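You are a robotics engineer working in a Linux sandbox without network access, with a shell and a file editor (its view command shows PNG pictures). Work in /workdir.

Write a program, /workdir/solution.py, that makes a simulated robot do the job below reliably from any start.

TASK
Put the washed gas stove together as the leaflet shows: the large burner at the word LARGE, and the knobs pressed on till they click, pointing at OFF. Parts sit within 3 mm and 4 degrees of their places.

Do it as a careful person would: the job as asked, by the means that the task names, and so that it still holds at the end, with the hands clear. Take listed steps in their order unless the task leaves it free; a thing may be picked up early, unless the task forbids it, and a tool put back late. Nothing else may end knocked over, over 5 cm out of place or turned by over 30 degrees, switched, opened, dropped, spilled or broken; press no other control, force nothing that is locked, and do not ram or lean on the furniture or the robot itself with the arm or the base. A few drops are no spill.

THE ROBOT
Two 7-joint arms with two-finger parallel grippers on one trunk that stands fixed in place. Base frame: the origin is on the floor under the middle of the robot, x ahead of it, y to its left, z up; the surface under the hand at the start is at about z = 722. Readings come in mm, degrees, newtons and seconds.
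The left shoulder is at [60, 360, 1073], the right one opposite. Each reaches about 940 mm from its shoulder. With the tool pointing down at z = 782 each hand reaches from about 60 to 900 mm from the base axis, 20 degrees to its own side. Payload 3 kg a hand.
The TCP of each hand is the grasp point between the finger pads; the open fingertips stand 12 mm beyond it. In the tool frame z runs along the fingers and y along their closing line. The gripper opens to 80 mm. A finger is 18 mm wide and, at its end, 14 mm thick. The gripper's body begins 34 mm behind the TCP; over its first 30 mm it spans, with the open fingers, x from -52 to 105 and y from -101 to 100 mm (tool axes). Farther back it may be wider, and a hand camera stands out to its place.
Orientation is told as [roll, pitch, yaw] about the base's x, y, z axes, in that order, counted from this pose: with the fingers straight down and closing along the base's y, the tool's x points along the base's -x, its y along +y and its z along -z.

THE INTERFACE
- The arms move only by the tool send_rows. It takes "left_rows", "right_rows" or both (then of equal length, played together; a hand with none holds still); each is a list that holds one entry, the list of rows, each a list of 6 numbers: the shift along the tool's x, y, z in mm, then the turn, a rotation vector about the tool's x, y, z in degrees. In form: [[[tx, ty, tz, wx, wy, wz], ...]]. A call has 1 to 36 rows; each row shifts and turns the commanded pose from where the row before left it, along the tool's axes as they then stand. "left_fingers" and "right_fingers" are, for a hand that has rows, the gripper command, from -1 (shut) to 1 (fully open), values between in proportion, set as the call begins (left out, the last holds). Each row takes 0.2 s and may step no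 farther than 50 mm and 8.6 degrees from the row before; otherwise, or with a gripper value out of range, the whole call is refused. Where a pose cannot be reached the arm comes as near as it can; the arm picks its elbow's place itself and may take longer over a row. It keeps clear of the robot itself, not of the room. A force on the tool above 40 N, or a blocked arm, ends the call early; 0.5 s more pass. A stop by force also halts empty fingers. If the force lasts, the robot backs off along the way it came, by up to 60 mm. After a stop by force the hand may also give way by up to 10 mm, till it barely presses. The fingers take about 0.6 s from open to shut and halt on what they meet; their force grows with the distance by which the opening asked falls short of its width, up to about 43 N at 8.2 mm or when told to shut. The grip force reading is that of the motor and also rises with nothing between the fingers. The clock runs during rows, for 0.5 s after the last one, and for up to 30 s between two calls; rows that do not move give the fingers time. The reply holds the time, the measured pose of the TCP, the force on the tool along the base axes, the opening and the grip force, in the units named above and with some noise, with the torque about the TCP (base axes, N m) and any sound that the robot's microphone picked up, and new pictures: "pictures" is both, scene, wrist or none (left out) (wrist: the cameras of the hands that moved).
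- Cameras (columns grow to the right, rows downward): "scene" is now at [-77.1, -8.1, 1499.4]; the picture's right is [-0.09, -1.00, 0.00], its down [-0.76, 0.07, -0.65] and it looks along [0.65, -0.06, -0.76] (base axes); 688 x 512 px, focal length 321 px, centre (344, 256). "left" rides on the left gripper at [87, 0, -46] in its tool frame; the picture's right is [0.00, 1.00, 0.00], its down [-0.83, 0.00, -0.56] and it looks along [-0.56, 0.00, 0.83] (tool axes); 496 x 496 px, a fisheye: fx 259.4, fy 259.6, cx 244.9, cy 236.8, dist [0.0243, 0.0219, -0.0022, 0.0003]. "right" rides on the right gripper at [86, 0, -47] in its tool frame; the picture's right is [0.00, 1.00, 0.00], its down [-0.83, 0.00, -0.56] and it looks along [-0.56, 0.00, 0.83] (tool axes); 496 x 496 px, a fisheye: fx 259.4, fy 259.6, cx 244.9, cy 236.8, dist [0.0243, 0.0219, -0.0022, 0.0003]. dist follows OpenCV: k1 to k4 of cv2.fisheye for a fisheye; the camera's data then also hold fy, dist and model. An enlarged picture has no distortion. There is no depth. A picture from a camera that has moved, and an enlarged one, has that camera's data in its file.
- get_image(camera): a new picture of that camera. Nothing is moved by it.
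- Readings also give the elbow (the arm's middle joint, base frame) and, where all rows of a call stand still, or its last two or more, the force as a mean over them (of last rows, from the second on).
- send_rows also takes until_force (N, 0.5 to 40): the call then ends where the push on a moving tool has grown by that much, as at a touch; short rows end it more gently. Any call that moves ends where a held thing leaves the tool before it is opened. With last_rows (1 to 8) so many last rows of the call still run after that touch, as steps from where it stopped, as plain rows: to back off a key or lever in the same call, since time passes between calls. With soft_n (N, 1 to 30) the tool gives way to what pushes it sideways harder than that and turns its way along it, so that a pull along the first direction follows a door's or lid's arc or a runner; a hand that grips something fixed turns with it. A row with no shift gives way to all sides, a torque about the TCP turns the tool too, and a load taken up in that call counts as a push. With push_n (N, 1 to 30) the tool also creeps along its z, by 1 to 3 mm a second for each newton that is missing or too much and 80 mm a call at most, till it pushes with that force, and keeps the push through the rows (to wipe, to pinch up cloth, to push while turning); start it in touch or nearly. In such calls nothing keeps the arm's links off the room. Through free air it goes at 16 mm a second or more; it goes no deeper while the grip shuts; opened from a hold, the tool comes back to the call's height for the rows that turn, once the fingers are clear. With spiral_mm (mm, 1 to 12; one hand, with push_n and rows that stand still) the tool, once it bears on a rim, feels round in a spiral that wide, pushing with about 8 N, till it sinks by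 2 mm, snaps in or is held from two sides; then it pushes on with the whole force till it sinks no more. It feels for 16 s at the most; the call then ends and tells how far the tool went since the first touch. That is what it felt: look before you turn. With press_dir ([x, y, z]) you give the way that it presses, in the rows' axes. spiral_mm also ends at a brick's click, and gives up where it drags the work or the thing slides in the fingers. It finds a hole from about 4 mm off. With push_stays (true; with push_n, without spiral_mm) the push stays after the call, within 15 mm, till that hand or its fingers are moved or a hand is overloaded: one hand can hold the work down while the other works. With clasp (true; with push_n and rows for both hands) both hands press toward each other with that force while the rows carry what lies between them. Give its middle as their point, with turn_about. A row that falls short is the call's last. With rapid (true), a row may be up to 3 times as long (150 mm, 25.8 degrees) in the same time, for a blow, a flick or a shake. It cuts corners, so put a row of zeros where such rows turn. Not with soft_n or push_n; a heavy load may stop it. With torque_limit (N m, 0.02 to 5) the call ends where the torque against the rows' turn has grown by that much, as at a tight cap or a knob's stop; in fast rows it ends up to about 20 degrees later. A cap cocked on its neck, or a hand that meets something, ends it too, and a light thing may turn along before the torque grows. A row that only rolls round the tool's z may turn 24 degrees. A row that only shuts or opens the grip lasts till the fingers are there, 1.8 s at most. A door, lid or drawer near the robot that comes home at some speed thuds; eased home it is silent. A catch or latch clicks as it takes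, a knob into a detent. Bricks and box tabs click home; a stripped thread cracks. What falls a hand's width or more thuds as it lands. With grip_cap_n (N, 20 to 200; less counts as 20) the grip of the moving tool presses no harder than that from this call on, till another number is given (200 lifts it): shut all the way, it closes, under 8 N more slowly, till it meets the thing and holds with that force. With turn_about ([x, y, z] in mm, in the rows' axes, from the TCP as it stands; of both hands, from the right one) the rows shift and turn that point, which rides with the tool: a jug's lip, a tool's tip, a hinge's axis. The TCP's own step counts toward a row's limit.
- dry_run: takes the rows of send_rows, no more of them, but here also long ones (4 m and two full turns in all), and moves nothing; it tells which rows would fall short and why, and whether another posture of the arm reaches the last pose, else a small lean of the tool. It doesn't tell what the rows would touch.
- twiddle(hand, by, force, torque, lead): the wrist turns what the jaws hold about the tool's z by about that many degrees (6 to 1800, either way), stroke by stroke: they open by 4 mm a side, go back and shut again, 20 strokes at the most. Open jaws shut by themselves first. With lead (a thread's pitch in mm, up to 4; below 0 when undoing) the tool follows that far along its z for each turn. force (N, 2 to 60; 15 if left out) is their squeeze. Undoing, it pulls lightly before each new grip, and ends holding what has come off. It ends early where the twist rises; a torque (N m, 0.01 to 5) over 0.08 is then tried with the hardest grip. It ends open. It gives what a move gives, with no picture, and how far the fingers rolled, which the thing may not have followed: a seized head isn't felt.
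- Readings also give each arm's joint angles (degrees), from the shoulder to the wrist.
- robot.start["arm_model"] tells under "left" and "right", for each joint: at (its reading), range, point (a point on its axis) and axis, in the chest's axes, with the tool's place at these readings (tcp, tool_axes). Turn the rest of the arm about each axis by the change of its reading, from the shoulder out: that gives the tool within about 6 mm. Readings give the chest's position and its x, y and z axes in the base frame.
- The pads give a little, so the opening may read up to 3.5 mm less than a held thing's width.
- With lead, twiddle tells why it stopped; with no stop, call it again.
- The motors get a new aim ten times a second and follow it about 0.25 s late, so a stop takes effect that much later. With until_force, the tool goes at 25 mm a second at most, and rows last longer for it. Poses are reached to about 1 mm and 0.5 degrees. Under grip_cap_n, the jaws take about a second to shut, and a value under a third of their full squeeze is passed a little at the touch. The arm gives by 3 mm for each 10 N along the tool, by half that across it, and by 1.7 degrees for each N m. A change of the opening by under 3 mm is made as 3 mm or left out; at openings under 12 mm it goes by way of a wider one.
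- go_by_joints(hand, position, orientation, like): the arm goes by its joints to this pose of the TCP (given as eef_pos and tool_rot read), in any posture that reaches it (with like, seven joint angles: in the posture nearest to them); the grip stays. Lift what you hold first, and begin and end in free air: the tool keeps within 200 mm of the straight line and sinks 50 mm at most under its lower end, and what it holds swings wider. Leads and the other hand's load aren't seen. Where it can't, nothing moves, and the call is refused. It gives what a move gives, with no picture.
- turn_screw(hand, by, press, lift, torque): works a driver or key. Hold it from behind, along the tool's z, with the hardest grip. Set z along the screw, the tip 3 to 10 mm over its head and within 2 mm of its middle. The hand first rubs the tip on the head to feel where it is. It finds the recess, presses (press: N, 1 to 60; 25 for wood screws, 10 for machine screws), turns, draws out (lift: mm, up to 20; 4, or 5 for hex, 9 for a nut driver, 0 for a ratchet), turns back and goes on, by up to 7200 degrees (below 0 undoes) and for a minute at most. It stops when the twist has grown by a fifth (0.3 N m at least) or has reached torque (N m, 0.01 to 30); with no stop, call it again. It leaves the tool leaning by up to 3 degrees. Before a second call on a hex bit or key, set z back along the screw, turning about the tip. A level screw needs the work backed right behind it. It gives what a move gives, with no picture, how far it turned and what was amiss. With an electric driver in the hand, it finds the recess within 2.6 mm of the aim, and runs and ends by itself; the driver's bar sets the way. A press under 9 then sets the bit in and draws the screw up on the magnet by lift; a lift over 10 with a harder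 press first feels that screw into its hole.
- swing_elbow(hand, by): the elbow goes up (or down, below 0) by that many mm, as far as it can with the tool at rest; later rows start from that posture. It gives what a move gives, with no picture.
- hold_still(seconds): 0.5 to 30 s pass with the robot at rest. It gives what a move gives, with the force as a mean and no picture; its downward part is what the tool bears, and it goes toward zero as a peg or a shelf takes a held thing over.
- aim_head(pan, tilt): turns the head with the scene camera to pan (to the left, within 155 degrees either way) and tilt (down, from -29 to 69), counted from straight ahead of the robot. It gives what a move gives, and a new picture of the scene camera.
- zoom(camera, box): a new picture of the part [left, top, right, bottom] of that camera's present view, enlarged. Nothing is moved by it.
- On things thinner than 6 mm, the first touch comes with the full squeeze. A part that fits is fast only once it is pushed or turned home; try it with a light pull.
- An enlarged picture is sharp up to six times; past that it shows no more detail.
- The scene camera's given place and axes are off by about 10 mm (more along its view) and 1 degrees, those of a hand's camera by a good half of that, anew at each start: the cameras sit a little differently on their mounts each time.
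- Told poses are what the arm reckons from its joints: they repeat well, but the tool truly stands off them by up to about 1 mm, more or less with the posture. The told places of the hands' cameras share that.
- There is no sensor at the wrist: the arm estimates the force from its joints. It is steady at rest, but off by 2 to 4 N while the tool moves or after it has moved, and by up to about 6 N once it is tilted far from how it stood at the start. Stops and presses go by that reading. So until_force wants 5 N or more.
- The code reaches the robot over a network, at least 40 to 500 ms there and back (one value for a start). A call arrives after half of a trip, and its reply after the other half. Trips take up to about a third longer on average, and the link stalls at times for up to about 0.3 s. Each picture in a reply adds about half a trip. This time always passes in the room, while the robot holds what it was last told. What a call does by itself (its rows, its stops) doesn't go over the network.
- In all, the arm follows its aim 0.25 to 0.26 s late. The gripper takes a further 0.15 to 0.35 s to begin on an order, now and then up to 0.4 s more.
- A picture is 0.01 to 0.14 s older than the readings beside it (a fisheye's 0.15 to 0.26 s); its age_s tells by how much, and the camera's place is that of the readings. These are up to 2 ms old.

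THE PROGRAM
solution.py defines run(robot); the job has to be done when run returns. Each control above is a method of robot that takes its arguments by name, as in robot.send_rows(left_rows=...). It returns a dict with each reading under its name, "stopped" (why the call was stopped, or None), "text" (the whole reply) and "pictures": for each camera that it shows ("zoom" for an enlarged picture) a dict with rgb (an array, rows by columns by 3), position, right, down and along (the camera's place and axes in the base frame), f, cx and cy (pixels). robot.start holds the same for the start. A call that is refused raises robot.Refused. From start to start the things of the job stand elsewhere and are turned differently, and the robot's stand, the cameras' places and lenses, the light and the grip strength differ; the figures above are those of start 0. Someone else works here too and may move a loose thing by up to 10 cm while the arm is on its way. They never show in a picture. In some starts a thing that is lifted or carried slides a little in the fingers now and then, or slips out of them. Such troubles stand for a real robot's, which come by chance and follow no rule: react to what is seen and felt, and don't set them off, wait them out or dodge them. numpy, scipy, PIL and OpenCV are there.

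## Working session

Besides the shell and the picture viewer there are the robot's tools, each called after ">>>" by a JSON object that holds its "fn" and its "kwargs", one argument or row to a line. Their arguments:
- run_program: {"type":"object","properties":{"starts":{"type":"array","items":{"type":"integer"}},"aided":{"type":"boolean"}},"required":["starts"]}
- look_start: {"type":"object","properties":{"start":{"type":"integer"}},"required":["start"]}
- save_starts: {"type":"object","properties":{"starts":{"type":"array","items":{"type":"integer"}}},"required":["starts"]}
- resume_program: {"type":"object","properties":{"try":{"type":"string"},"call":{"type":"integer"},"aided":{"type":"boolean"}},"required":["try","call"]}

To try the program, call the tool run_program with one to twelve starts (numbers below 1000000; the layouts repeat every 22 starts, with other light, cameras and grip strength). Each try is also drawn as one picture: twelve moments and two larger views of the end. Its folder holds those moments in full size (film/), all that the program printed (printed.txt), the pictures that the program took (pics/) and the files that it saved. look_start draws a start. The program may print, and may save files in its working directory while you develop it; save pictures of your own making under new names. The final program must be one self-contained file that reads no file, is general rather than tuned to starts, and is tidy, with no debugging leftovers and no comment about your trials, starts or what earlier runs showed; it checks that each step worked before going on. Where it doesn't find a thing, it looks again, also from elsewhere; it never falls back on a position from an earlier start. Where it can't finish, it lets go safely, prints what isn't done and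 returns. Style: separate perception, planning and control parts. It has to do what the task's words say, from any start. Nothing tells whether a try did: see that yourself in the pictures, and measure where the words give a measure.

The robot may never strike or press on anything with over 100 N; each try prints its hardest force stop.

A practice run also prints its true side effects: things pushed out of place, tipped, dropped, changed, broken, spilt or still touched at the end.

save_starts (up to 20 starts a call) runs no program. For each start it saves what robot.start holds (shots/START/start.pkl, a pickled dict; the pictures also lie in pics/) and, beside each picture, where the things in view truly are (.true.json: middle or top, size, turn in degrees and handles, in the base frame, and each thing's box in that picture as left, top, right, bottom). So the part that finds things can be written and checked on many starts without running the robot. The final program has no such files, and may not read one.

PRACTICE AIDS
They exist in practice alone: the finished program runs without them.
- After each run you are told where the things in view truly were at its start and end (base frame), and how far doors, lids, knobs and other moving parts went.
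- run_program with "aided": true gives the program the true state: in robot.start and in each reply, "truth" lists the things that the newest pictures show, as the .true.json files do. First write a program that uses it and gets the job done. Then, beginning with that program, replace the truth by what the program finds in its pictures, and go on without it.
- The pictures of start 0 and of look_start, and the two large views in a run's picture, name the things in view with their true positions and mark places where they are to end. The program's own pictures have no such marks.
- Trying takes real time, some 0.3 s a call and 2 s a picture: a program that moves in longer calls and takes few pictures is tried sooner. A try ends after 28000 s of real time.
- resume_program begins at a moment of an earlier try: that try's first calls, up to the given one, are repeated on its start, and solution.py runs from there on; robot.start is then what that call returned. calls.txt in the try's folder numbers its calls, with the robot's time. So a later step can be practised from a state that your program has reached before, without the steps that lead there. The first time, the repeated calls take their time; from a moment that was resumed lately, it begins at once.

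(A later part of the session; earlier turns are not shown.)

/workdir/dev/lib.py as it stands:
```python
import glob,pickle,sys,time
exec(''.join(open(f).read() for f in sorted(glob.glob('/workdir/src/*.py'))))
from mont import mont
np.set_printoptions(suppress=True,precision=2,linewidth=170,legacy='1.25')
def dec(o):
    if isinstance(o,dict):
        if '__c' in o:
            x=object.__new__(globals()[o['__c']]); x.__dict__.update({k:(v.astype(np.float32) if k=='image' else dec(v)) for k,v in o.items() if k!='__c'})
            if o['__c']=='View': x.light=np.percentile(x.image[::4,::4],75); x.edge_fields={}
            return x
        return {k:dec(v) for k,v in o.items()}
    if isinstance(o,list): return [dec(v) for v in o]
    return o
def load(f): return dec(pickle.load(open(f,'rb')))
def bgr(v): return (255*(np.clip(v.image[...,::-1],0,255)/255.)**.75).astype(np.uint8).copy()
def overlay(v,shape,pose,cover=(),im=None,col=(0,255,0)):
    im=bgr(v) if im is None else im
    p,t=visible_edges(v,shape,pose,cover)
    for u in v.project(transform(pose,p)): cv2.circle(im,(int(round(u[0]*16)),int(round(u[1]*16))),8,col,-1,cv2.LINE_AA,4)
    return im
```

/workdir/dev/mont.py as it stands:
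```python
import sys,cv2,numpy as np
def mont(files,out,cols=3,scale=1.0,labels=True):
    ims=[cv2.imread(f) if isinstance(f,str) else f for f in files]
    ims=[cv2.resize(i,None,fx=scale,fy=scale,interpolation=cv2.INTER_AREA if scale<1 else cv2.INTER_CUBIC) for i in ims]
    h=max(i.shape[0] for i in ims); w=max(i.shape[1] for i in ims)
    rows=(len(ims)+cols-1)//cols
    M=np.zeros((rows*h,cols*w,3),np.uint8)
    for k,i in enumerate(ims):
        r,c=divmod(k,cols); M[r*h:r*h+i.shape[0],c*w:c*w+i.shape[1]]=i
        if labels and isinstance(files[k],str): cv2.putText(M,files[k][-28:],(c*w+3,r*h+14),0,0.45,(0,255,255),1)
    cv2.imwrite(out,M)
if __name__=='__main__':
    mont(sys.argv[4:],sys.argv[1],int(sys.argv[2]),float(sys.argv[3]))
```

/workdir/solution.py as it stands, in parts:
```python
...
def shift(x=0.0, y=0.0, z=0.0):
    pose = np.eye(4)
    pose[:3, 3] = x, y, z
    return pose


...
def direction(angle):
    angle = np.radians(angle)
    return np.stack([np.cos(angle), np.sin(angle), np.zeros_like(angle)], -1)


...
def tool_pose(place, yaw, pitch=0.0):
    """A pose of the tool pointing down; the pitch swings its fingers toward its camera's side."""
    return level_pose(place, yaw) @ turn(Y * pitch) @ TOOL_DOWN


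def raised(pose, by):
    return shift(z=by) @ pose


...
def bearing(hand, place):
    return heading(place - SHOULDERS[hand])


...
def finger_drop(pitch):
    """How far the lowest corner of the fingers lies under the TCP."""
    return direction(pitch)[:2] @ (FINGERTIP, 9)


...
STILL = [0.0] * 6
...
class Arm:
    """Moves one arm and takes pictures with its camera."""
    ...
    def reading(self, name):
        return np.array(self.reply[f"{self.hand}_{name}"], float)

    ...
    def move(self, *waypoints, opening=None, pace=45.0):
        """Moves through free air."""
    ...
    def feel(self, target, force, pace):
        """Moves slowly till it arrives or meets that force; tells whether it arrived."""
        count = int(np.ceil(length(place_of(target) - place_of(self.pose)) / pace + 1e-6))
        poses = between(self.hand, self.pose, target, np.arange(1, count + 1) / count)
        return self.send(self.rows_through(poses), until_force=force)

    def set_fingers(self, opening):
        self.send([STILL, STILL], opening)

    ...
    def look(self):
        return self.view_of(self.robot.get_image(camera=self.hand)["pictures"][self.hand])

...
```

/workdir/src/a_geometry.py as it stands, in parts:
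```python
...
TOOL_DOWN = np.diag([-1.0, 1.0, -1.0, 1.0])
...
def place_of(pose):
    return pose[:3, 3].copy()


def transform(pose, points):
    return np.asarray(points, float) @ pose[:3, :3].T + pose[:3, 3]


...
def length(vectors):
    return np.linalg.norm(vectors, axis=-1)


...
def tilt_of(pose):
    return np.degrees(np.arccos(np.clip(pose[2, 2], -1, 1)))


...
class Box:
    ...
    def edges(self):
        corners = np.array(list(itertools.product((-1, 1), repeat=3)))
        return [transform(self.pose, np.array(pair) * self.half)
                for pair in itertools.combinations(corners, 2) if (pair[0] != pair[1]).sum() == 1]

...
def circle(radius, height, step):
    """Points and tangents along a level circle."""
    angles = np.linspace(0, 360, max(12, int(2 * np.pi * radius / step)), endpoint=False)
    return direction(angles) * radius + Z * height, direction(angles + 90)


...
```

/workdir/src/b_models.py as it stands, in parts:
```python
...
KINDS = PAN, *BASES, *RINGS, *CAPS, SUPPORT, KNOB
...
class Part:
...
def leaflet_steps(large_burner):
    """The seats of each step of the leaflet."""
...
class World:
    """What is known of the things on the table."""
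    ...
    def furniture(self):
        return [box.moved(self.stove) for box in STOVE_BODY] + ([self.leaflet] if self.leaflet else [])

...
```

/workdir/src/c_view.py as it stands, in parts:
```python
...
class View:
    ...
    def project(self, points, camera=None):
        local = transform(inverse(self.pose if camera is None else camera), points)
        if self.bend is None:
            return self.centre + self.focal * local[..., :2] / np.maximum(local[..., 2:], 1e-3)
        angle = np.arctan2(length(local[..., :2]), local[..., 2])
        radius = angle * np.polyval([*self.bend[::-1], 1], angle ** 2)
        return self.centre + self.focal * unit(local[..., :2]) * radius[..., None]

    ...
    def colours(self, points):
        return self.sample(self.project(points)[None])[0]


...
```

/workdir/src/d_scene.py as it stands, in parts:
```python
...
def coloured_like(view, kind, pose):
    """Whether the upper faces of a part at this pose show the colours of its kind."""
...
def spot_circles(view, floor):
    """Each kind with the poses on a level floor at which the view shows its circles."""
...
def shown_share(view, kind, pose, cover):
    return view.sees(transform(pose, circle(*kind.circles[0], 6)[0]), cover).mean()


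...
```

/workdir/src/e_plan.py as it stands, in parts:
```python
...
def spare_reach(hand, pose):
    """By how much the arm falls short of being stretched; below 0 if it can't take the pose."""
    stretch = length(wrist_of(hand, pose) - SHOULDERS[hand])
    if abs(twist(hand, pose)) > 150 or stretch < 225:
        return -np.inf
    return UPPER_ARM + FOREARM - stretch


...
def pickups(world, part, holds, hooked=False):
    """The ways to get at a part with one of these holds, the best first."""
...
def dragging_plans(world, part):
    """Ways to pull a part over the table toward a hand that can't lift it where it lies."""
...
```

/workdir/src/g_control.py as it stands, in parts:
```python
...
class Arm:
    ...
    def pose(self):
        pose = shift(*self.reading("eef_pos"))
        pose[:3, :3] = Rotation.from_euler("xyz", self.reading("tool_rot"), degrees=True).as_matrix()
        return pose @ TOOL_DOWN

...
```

```bash
cd /workdir; cut -c1-230 runs/014_start8/trace.txt | head -60; echo; cut -c1-200 runs/014_start0/trace.txt | head -75
```

```text
  80.0 #0 take_stock 18 seen; lost [] moved []
  95.4 PLAN left drip pan [826.1 335.3 728.9] pitch 0 cost 11 right burner
 101.2 #1 take_stock 1 seen; lost [] moved []
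 116.2 #2 fit_held 0.86+0.68 [ 0.2  0.1 -0.2][-0.2  0.2 -0. ]
 116.2 #3 fit_guide 0.84+0.57 [ 0.6 -0.1  0.4]
 124.6 #4 fit_resting drip pan 0.85+0.72 [ 0.3  0.  -0.1][-0.  0. -0.]
 124.6 PLAN left drip pan [518.5 305.4 728.9] pitch 0 cost 11 middle burner
 130.4 #5 take_stock 3 seen; lost [] moved []
 143.2 #6 fit_held 0.84+0.67 [-0.5 -0.1  0.2][-0.3 -0.2 -0. ]
 143.2 #7 fit_guide 0.80+0.63 [0.2 0.5 0.2]
 151.7 #8 fit_resting drip pan 0.84+0.63 [0.2 0.3 0. ][0.1 0.1 0. ]
 157.0 PLAN right drip pan [333.5 296.7 728.9] pitch 0 cost 20 left burner
 166.1 #9 take_stock 1 seen; lost [] moved []
 180.4 #10 fit_held 0.90+0.70 [-0.6 -0.1 -0.6][-0.1 -0.   0. ]
 180.4 #11 fit_guide 0.80+0.68 [-0.1  0.1  0.2]
 189.0 #12 fit_resting drip pan 0.76+0.64 [-0.7  0.1  0. ][ 0.  -0.2  0. ]
 195.1 PLAN left small burner base [714.3  51.8 728.9] pitch 0 cost 5 right burner
 201.4 #13 take_stock 1 seen; lost ['small burner base'] moved []
 209.3 #14 take_stock 6 seen; lost [] moved []
 209.3 PLAN left small burner base [714.   51.3 728.9] pitch 0 cost 5 right burner
 218.6 #15 take_stock 1 seen; lost ['small burner base'] moved []
 226.4 #16 take_stock 6 seen; lost [] moved []
 226.4 PLAN left small burner base [714.2  51.1 728.9] pitch 0 cost 5 right burner
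 235.4 #17 take_stock 1 seen; lost ['small burner base'] moved []
 243.2 #18 take_stock 6 seen; lost [] moved []
 243.2 PLAN left small burner base [714.5  51.4 728.9] pitch 0 cost 5 right burner
 252.6 #19 take_stock 1 seen; lost ['small burner base'] moved []
 260.4 #20 take_stock 6 seen; lost [] moved []
 260.4 PLAN left small burner base [714.   51.6 728.9] pitch 0 cost 5 right burner
 269.8 #21 take_stock 1 seen; lost ['small burner base'] moved []
 277.6 #22 take_stock 6 seen; lost [] moved []
 277.6 PLAN left small burner base [713.9  51.6 728.9] pitch 0 cost 5 right burner
 287.1 #23 take_stock 1 seen; lost ['small burner base'] moved []
 295.0 #24 take_stock 6 seen; lost [] moved []
 295.0 PLAN left small burner base [714.3  51.7 728.9] pitch 0 cost 5 right burner
 304.1 #25 take_stock 1 seen; lost ['small burner base'] moved []
 311.9 #26 take_stock 6 seen; lost [] moved []
 311.9 PLAN left small burner base [714.3  51.8 728.9] pitch 0 cost 5 right burner
 321.5 #27 take_stock 1 seen; lost ['small burner base'] moved []
 329.2 #28 take_stock 6 seen; lost [] moved []
 329.2 PLAN left small burner base [714.1  51.4 728.9] pitch 0 cost 5 right burner
 338.6 #29 take_stock 1 seen; lost ['small burner base'] moved []
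 346.5 #30 take_stock 6 seen; lost [] moved []
 346.5 PLAN left small burner base [714.3  51.5 728.9] pitch 0 cost 5 right burner
 355.9 #31 take_stock 1 seen; lost ['small burner base'] moved []
 364.0 #32 take_stock 6 seen; lost [] moved []
 364.0 PLAN left small burner base [714.1  52.  728.9] pitch 0 cost 5 right burner
 373.3 #33 take_stock 1 seen; lost ['small burner base'] moved []
 381.4 #34 take_stock 6 seen; lost [] moved []
 381.4 PLAN left small burner base [714.1  51.8 728.9] pitch 0 cost 5 right burner
 390.6 #35 take_stock 1 seen; lost ['small burner base'] moved []
 398.4 #36 take_stock 6 seen; lost [] moved []
 398.4 PLAN left small burner base [714.6  51.7 728.9] pitch 0 cost 5 right burner
 407.9 #37 take_stock 1 seen; lost ['small burner base'] moved []
 416.2 #38 take_stock 6 seen; lost [] moved []
 416.2 PLAN left small burner base [714.2  51.8 728.9] pitch 0 cost 5 right burner
 425.5 #39 take_stock 1 seen; lost ['small burner base'] moved []
 433.5 PLAN right knob [ 573.4 -709.2  728.9] pitch 0 cost 20 right spindle
 437.0 #40 take_stock 2 seen; lost ['small burner base'] moved []
 450.2 #41 fit_held 0.96+0.75 [ 0.3 -0.3 -0.5][-0.2 -0.1  0.1]

  84.3 #0 take_stock 18 seen; lost [] moved []
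  99.6 PLAN left drip pan [813.3 433.6 721.8] pitch 0 cost 11 right burner
 105.1 #1 take_stock 1 seen; lost [] moved []
 120.7 #2 fit_held 0.88+0.68 [-0.   0.2  0.4][0.  0.2 0. ]
 120.7 #3 fit_guide 0.77+0.55 [-0.3  0.2 -0. ]
 129.7 #4 fit_resting drip pan 0.85+0.65 [-0.5 -0.  -0.8][ 0.1  0.2 -0. ]
 129.7 PLAN left drip pan [379.8 336.5 721.8] pitch 0 cost 11 left burner
 136.1 #5 take_stock 3 seen; lost [] moved []
 149.1 #6 fit_held 0.92+0.66 [ 0.   0.  -0.5][-0.3  0.2  0. ]
 149.1 #7 fit_guide 0.84+0.67 [-0.3  0.1 -0.3]
 158.1 #8 fit_resting drip pan 0.81+0.67 [ 0.1 -0.6 -0.4][0.2 0.1 0. ]
 158.1 PLAN left drip pan [591.3 419.3 721.8] pitch 0 cost 11 middle burner
 162.2 #9 take_stock 1 seen; lost [] moved []
 175.8 #10 fit_held 0.90+0.69 [-0.1  0.1 -0.2][ 0.1 -0.   0. ]
 175.8 #11 fit_guide 0.79+0.69 [-0.2 -0.  -0.3]
 184.5 #12 fit_resting drip pan 0.83+0.68 [ 0.4  0.4 -0.6][0.2 0.2 0. ]
 184.5 PLAN left large burner base [798.3 229.8 721.8] pitch 0 cost 2 left burner
 190.0 #13 take_stock 3 seen; lost [] moved []
 202.8 #14 fit_held 0.92+0.73 [-0.  -0.2  0.5][-0.1  0.4  0. ]
 202.8 #15 fit_guide 0.73+0.66 [-0.3 -0.  -0.2]
 211.1 #16 fit_resting large burner base 0.77+0.69 [ 0.3  0.5 -0.4][0.3 0.1 0. ]
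 211.1 PLAN left small burner base [793.5 132.6 721.8] pitch 0 cost 3 right burner
 216.4 #17 take_stock 3 seen; lost [] moved []
 230.2 #18 fit_held 0.89+0.65 [-0.8  0.2  0.2][0.2 0.4 0. ]
 230.2 #19 fit_guide 0.63+0.65 [-0.6 -0.1 -0.1]
 238.4 #20 fit_resting small burner base 0.75+0.76 [-1.   0.2 -0.7][0.1 0.6 0. ]
 238.4 PLAN left small burner base [791.6  39.1 721.8] pitch 12 cost 36 middle burner
 245.0 #21 take_stock 2 seen; lost [] moved []
 257.4 #22 fit_held 0.87+0.74 [-0.   0.2 -0.8][0.  0.3 0. ]
 257.4 #23 fit_guide 0.62+0.69 [-0.1 -0.3 -0. ]
 265.6 #24 fit_resting small burner base 0.78+0.73 [-0.   0.2 -0.5][-0.1  0.4  0. ]
 273.4 PLAN right small flame ring [ 824.  -207.1  721.8] pitch 0 cost 11 right burner
 279.4 #25 take_stock 3 seen; lost [] moved []
 291.8 #26 fit_held 0.89+0.58 [ 0.6  0.4 -0.7][0.5 0.3 0. ]
 291.8 #27 fit_guide 0.82+0.61 [-0.6  0.6  0. ]
 299.2 #28 fit_resting small flame ring 0.87+0.65 [ 0.6 -0.3 -0.3][ 0.2 -0.1 -0. ]
 299.2 PLAN right large flame ring [763.4 -74.  721.8] pitch 0 cost 14 left burner
 305.3 #29 take_stock 1 seen; lost [] moved []
 318.5 #30 fit_held 0.87+0.64 [-0.3  0.2  0.1][ 0. -0.  0.]
 318.5 #31 fit_guide 0.77+0.62 [ 0.7 -0.  -0.1]
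 326.3 #32 fit_resting large flame ring 0.88+0.68 [ 0.1  0.1 -0.1][ 0.3  0.1 -0. ]
 326.3 PLAN right small flame ring [ 922.4 -223.4  721.8] pitch 30 cost 98 ('drag', array([ 833.6, -237.5,  721.8]))
 332.6 #33 take_stock 1 seen; lost [] moved []
 349.1 PLAN right small flame ring [ 833.6 -237.5  721.8] pitch 0 cost 14 middle burner
 358.6 #34 take_stock 1 seen; lost [] moved [('small flame ring', 107)]
 358.6 SETBACK no part of this step is within reach
 358.6 SETBACK no part of this step is within reach
 358.6 SETBACK no part of this step is within reach
 358.6 SETBACK no part of this step is within reach
 358.6 SETBACK no part of this step is within reach
 358.6 SETBACK no part of this step is within reach
 358.6 SETBACK no part of this step is within reach
 358.6 SETBACK no part of this step is within reach
 358.6 SETBACK no part of this step is within reach
 358.6 SETBACK no part of this step is within reach
 367.5 PLAN left small burner cap [626.9 600.2 721.8] pitch 0 cost 11 right burner
 371.4 #35 take_stock 2 seen; lost [] moved []
 386.9 #36 fit_held 0.80+0.49 [-0.6 -0.   0.6][ 0.3 -0.   0. ]
 386.9 #37 fit_guide 0.70+0.58 [-0.3 -0.1 -0.2]
 394.7 #38 fit_resting small burner cap 0.86+0.69 [-1.   0.2 -0.4][ 0.1  0.1 -0. ]
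 394.7 PLAN left large burner cap [528.9 561.7 721.8] pitch 0 cost 12 left burner
 401.3 #39 take_stock 2 seen; lost [] moved []
 414.8 #40 fit_held 0.78+0.53 [-0.  -0.  -0.3][0.1 0.2 0. ]
 414.8 #41 fit_guide 0.76+0.62 [ 0.4 -0.7 -0.1]
 423.0 #42 fit_resting large burner cap 0.89+0.60 [ 0.2 -0.6 -0.2][-0.2  0.2 -0. ]
 427.6 PLAN right pan support [ 611.8 -477.   721.8] pitch 0 cost 2 right burner
 431.8 #43 take_stock 2 seen; lost [] moved []
 444.1 #44 fit_held 0.89+0.69 [0.3 0.2 0.5][ 0.1  0.1 -0.1]
 444.1 #45 fit_guide 0.96+0.87 [-0.   0.2  0.2]
 452.1 #46 fit_resting pan support 0.86+0.65 [ 0.6 -0.2 -0.3][-0.3 -0.2 -0.1]
 452.1 PLAN right pan support [ 810.7 -478.7  721.8] pitch 0 cost 9 left burner
 457.4 #47 take_stock 1 seen; lost [] moved []
 471.9 #48 fit_held 0.91+0.72 [ 1.   0.2 -0.9][ 0.2 -0.1 -0.1]
 471.9 #49 fit_guide 0.98+0.86 [ 0.2 -0.7 -0. ]
 480.1 #50 fit_resting pan support 0.82+0.61 [ 0.4 -0.5 -0.1][-0.4 -0.1  0.2]
```

```bash
cd /workdir && cut -c1-260 runs/014_start8/trace.txt | tail -n +61; echo; cut -c1-260 runs/014_start0/trace.txt | tail -n +76 | head -48; cat >> dev/lib.py <<'EOF'
KN={k.name:k for k in KINDS}
def mkworld(o):
    W=World(o['stove'],dec(o['leaflet']),[Part(KN[n],p,l) for n,p,l in o['parts']],extent=o['extent']); W.steps=leaflet_steps(0); W.seats=sum(W.steps,[])
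    for s,i in zip(W.seats,o['seats']): s.part=None if i is None else W.parts[i]
    return W
_cache={}
def call(run,i):
    if run not in _cache: _cache.clear(); _cache[run]=pickle.load(open(glob.glob(f'/workdir/runs/{run}/calls.pkl')[0],'rb'))
    name,t,a,truth=_cache[run][i]; W=next((mkworld(x) for x in a if isinstance(x,dict) and '__w' in x),None)
    def d(x):
        if isinstance(x,list): return [d(y) for y in x]
        if not isinstance(x,dict): return x
        if '__w' in x: return W
        if '__k' in x: return KN[x['__k']]
        if '__p' in x: return W.parts[x['__p']]
        if '__s' in x: return W.seats[x['__s']]
        x=dict(x); x['image']=cv2.GaussianBlur(cv2.imdecode(x['png'],1).astype(np.float32),(0,0),0.8); return dec(x)
    return d(a)
EOF
cd dev; python - <<'EOF'
from lib import *
vs,W=call('014_start8',13); v=vs[0]
for k,p in spot_circles(v,W.table):
    if length(p[:2,3]-[714,52])<12: print(k.name,place_of(p),shown_share(v,k,p,W.furniture()),coloured_like(v,k,p),[np.median(v.colours(transform(p,circle(r,h,8)[0])),0)/v.light for c,r,h in k.colours])
mont([bgr(v),bgr(call('014_start0',34)[0][0]),bgr(call('014_start0',44)[0]),bgr(call('014_start8',41)[0])],'m0.png',4,0.8)
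EOF
```

```text
 450.2 #42 fit_guide 0.95+0.69 [ 0.1 -0.5  0. ]
 455.3    >> stopped in row 8 (right hand): the force on the tool changed by as much as was asked; the commanded pose now lies on the row's line, as far along as the tool got
 455.3    at [359.3, -140.4, 832.0] [-0.3, 0.2, 2.2] F [-1.0, 0.5, 0.7] o 11.4
 457.9    >> heard: snap
 457.9    at [358.7, -140.2, 830.4] [-0.2, 0.0, 2.2] F [-11.3, -6.6, 31.5] o 11.4
 462.0 SETBACK the right arm fell short of its aim
 465.1 #43 take_stock 0 seen; lost ['small burner base', 'small burner base', 'pan support', 'knob'] moved []
 465.1 stove [468.6 -71.5 800.9] 2.01

 480.1 PLAN right knob [ 458.4 -692.3  721.8] pitch 0 cost 20 left spindle
 487.0 #51 take_stock 3 seen; lost [] moved []
 501.1 #52 fit_held 0.88+0.58 [ 0.9  0.6 -1.4][ 0.1 -0.1 -0.1]
 501.1 #53 fit_guide 0.89+0.64 [ 0.4 -0.3 -0. ]
 506.7    >> stopped in row 8 (right hand): the force on the tool changed by as much as was asked; the commanded pose now lies on the row's line, as far along as the tool got
 506.7    at [403.0, 21.1, 824.1] [0.0, 0.2, -177.7] F [-1.1, -0.3, 1.6] o 11.2
 509.3    >> heard: snap
 509.3    at [403.1, 21.3, 823.0] [0.0, 0.2, -177.7] F [-5.1, -7.2, 30.8] o 11.2
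 513.1 SETBACK the right arm fell short of its aim
 525.1 #54 take_stock 0 seen; lost ['knob'] moved []
 536.1 #55 take_stock 1 seen; lost ['small flame ring', 'knob'] moved []
 553.9 #56 take_stock 4 seen; lost ['knob'] moved []
 553.9 PLAN right knob [ 667.1 -658.5  721.8] pitch 0 cost 23 right spindle
 563.9 #57 take_stock 1 seen; lost ['knob'] moved []
 577.7 #58 fit_held 0.93+0.69 [ 0.   0.4 -0.2][ 0.2 -0.1  0.1]
 577.7 #59 fit_guide 0.91+0.58 [-0.4 -0.2  0. ]
 583.1    >> stopped in row 8 (right hand): the force on the tool changed by as much as was asked; the commanded pose now lies on the row's line, as far along as the tool got
 583.1    at [407.6, -108.9, 824.7] [0.6, 0.1, 2.4] F [0.0, 0.3, 2.2] o 11.2
 585.8    >> heard: snap
 585.8    at [407.3, -108.9, 823.3] [0.5, 0.0, 2.4] F [-6.8, -5.2, 28.7] o 11.2
 590.0 SETBACK the right arm fell short of its aim
 600.0 #60 take_stock 0 seen; lost ['knob', 'knob'] moved []
 611.2 #61 take_stock 1 seen; lost ['small flame ring', 'knob', 'knob'] moved []
 628.9 #62 take_stock 3 seen; lost ['knob', 'knob'] moved []
 636.9 #63 take_stock 1 seen; lost ['knob', 'knob'] moved []
 653.7 #64 take_stock 1 seen; lost ['small flame ring', 'knob', 'knob'] moved []
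 671.5 #65 take_stock 3 seen; lost ['knob', 'knob'] moved []
 671.5 PLAN right knob [ 363.9 -636.7  721.8] pitch 0 cost 26 middle spindle
 679.6 #66 take_stock 2 seen; lost ['knob', 'knob'] moved []
 687.1    >> stopped in row 14 (right hand): the force on the tool changed by as much as was asked; the commanded pose now lies on the row's line, as far along as the tool got
 687.1    at [362.9, -635.4, 749.0] [-0.1, 0.0, -6.1] F [-0.4, 1.5, -0.1] o 30.0
 687.1 SETBACK the hand met something on its way down to the knob
 695.9 #67 take_stock 0 seen; lost ['knob', 'knob', 'knob'] moved []
 707.4 #68 take_stock 1 seen; lost ['small flame ring', 'knob', 'knob', 'knob'] moved []
 725.5 #69 take_stock 3 seen; lost ['knob', 'knob'] moved []
 733.4 #70 take_stock 1 seen; lost ['knob', 'knob'] moved []
 750.2 #71 take_stock 1 seen; lost ['small flame ring', 'knob', 'knob'] moved []
 768.1 #72 take_stock 3 seen; lost ['knob', 'knob'] moved []
 768.1 PLAN right knob [ 364.  -636.7  721.8] pitch 0 cost 26 middle spindle
 776.5 #73 take_stock 2 seen; lost ['knob', 'knob'] moved []
 790.0 #74 fit_held 0.99+0.67 [ 0.2  0.4 -0.3][ 0.2 -0.6  0.1]
 790.0 #75 fit_guide 0.94+0.64 [-0.2 -0.3  0. ]
 798.1    >> heard: snap
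 798.1    at [405.3, -44.1, 823.6] [0.2, 0.5, 2.5] F [-5.9, -7.0, 28.3] o 11.2
 802.3 SETBACK the right arm fell short of its aim
 812.5 #76 take_stock 0 seen; lost ['knob', 'knob', 'knob'] moved []
 823.7 #77 take_stock 1 seen; lost ['small flame ring', 'knob', 'knob', 'knob'] moved []
 841.6 #78 take_stock 2 seen; lost ['knob', 'knob', 'knob'] moved []
drip pan [706.95  42.55 728.86] 1.0 True [array([1.22, 1.1 , 0.93], dtype=float32)]
large burner base [714.15  52.15 728.86] 1.0 False [array([0.77, 0.72, 0.7 ], dtype=float32), array([1.29, 1.23, 1.18], dtype=float32)]
small burner base [714.15  52.15 728.86] 1.0 False [array([0.77, 0.72, 0.7 ], dtype=float32), array([1.29, 1.23, 1.18], dtype=float32)]
large flame ring [706.95  46.15 728.86] 1.0 False [array([1.21, 1.15, 1.12], dtype=float32)]
small flame ring [706.95  46.15 728.86] 1.0 False [array([1.21, 1.15, 1.12], dtype=float32)]
small burner cap [705.75  44.95 728.86] 1.0 False [array([1.24, 1.18, 1.14], dtype=float32)]
```

View /workdir/dev/m0.png

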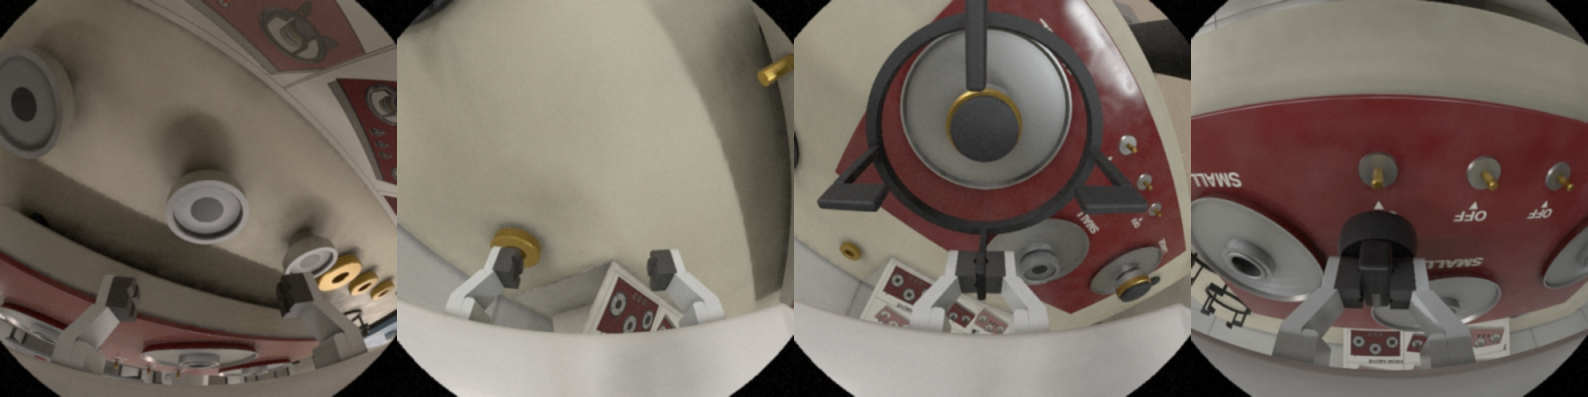

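```bash
cd /workdir && grep -n " 332\.\| 33[3-9]\.\| 34[0-9]\." runs/014_start0/calls.txt | head -20; cd dev; python - <<'EOF'
from lib import *
vs,W=call('014_start0',33)
p=[p for p in W.parts if p.kind.name=='small flame ring' and p.pose[0,3]>900][0]
for q in dragging_plans(W,p)[:40:8]: print(place_of(q.hold),tilt_of(q.hold@TOOL_DOWN),q.cost,spare_reach(q.hand,p.pose@q.hold))
for q in pickups(W,p,carrying_holds): print('carry',place_of(q.hold),tilt_of(q.hold@TOOL_DOWN),q.cost,spare_reach(q.hand,p.pose@q.hold))
print(repr(p.pose))
v=call('014_start0',33)[0][0]; v2=call('014_start0',26)[0]
def ov(v):
    im=cv2.resize(bgr(v),None,fx=3,fy=3,interpolation=cv2.INTER_CUBIC)
    for b in v.blinds[1:2]+v.blinds[4:5]:
        for e in Box(-b.half+.8,b.half-.8,b.pose).edges(): u=(v.project(e)+.5)*3; cv2.line(im,tuple(map(int,u[0])),tuple(map(int,u[1])),(0,255,0),1)
    return im[600:1300,250:1250]
mont([ov(v),ov(v2)],'m0.png',2,0.8)
EOF
```

```text
167:167 332.6 s send_rows
168:168 332.8 s get_image
169:169 335.8 s send_rows
170:170 339.2 s send_rows
171:171 341.3 s send_rows
172:172 345.6 s send_rows
173:173 347.2 s send_rows
174:174 349.1 s send_rows
175:175 349.4 s dry_run
[-22.67  -3.59  20.89] 29.999999999999993 97.72162844233415 21.085099636685186
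[-22.67  -3.59  20.89] 29.999999999999993 107.72162844211687 21.085099636685186
[-26.67  -4.22  20.5 ] 21.999999999999996 117.1116791587782 11.210524739496464
[-22.67  -3.59  20.89] 29.999999999999993 122.72162844181108 21.085099636685186
[-26.67  -4.22  20.89] 29.999999999999993 129.91737609445713 24.973042827939707
array([[   1.  ,    0.  ,   -0.  ,  922.45],
       [  -0.  ,    1.  ,    0.  , -223.43],
       [   0.  ,   -0.  ,    1.  ,  721.82],
       [   0.  ,    0.  ,    0.  ,    1.  ]])
```

View /workdir/dev/m0.png

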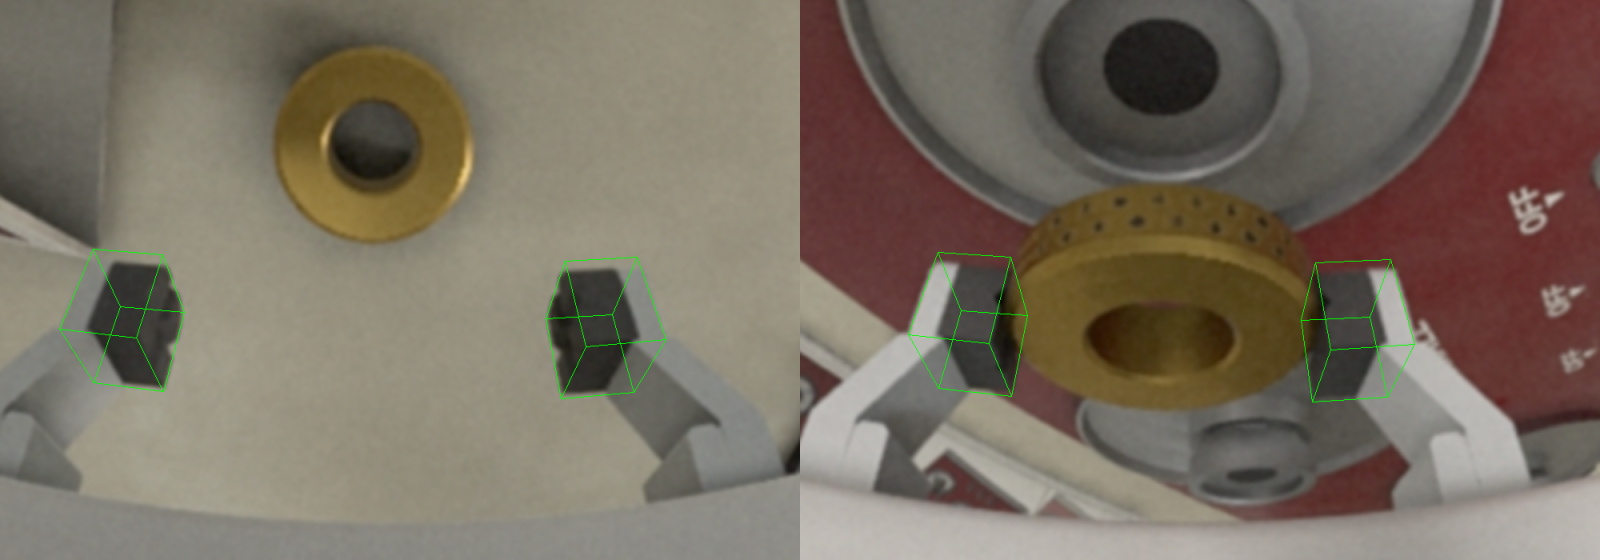

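```bash
cd /workdir && cat > dev/e6.py <<'EOF'


def run(robot):
    np.set_printoptions(suppress=True,precision=1,legacy='1.25')
    robot.start=robot.send_rows(right_rows=[[STILL]],pictures='both'); a=Arm(robot,'right'); tab=721.8
    tr=lambda i: np.r_[a.reply['truth'][i]['centre'][:2],tab]
    c=tr(12); b=bearing('right',c); p=30
    t=tool_pose(c-direction(b)*1.7+Z*(10+finger_drop(p)),b+180,p)@shift(y=47)
    if t[1,3]>c[1]: t=t@shift(y=-94)
    a.move(raised(t,40),opening=80); print(a.feel(t,10,5),a.reading('wrist_force'),place_of(a.pose)-place_of(t),spare_reach('right',t)); a.look()
    print(a.feel(shift(*-direction(b)*90)@t,12,5),a.reading('wrist_force')); a.look(); a.move(raised(a.pose,40)); print('hook moved',tr(12)-c)
    for fl,off in((6,8),(6,13),(2.5,16),(2.5,18),(2.5,20),(2.5,22),(2.5,24)):
        c=tr(12); t=tool_pose(c-direction(b-30)*off+Z*(fl+finger_drop(p)),b-30+180,p)
        a.move(raised(t,25)); a.feel(t,10,5); a.set_fingers(0); o=a.opening; d=tr(12)-c
        a.set_fingers(80); print(fl,off,o,d); a.move(raised(a.pose,25))
        if length(d)>6: break
EOF
cat src/*.py dev/e6.py > solution.py
```

```text
(no output)
```

>>> {"fn": "resume_program", "kwargs": {
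  "try": "014_start0",
  "call": 167,
  "aided": true
}}

```text
start 0: the program ran to its end; ended at 394 s after 37 calls; force stops 0; side effects: none; picture: runs/015_start0/film.png
truly, at the start (base frame, mm): drip pan middle [380.0, 336.0, 729.0], turned -90.0 degrees; large burner base middle [799.0, 230.0, 738.0], turned -93.0 degrees; large flame ring middle [763.0, -74.0, 730.0], turned 156.0 degrees; large burner cap middle [529.0, 562.0, 730.0], turned 88.0 degrees; pan support middle [400.0, -453.0, 753.0], turned -147.0 degrees; drip pan middle [591.0, 419.0, 729.0], turned -179.0 degrees; small burner base middle [793.0, 132.0, 738.0], turned -97.0 degrees; small flame ring middle [824.0, -206.0, 730.0], turned -114.0 degrees; small burner cap middle [436.0, 478.0, 730.0], turned -20.0 degrees; pan support middle [611.0, -476.0, 753.0], turned -78.0 degrees; drip pan middle [814.0, 434.0, 729.0], turned 16.0 degrees; small burner base middle [792.0, 39.0, 738.0], turned -96.0 degrees; small flame ring middle [921.0, -224.0, 730.0], turned -14.0 degrees; small burner cap middle [626.0, 600.0, 730.0], turned -106.0 degrees; pan support middle [810.0, -479.0, 753.0], turned -154.0 degrees; stove knob middle [364.0, -636.0, 736.0], turned -96.0 degrees
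truly, at the end (base frame, mm): drip pan middle [490.0, 149.0, 801.0], turned -108.0 degrees; large burner base middle [490.0, 150.0, 813.0], turned -131.0 degrees; large flame ring middle [491.0, 149.0, 832.0], turned 98.0 degrees; large burner cap middle [529.0, 562.0, 730.0], turned 88.0 degrees; pan support middle [400.0, -453.0, 753.0], turned -147.0 degrees; drip pan middle [583.0, -37.0, 801.0], turned 143.0 degrees; small burner base middle [505.0, -229.0, 813.0], turned -174.0 degrees; small flame ring middle [505.0, -230.0, 832.0], turned -112.0 degrees; small burner cap middle [436.0, 478.0, 730.0], turned -20.0 degrees; pan support middle [611.0, -476.0, 753.0], turned -78.0 degrees; drip pan middle [505.0, -229.0, 801.0], turned -41.0 degrees; small burner base middle [583.0, -37.0, 813.0], turned -115.0 degrees; small flame ring middle [854.0, -241.0, 730.0], turned -21.0 degrees; small burner cap middle [626.0, 600.0, 730.0], turned -106.0 degrees; pan support middle [810.0, -479.0, 753.0], turned -154.0 degrees; stove knob middle [667.0, -658.0, 736.0], turned 2.0 degrees
True [-0.4  2.3  0.4] [-0.6 -0.1  0.4] 1.8751972477713252
True [1.7 1.3 4.6]
hook moved [-86. -12.   0.]
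6 8 52.8 [1. 0. 0.]
6 13 52.5 [-1.  0.  0.]
2.5 16 51.4 [1. 0. 0.]
2.5 18 50.9 [0. 0. 0.]
2.5 20 50.0 [1. 1. 0.]
2.5 22 0.0 [17. -6.  0.]
```

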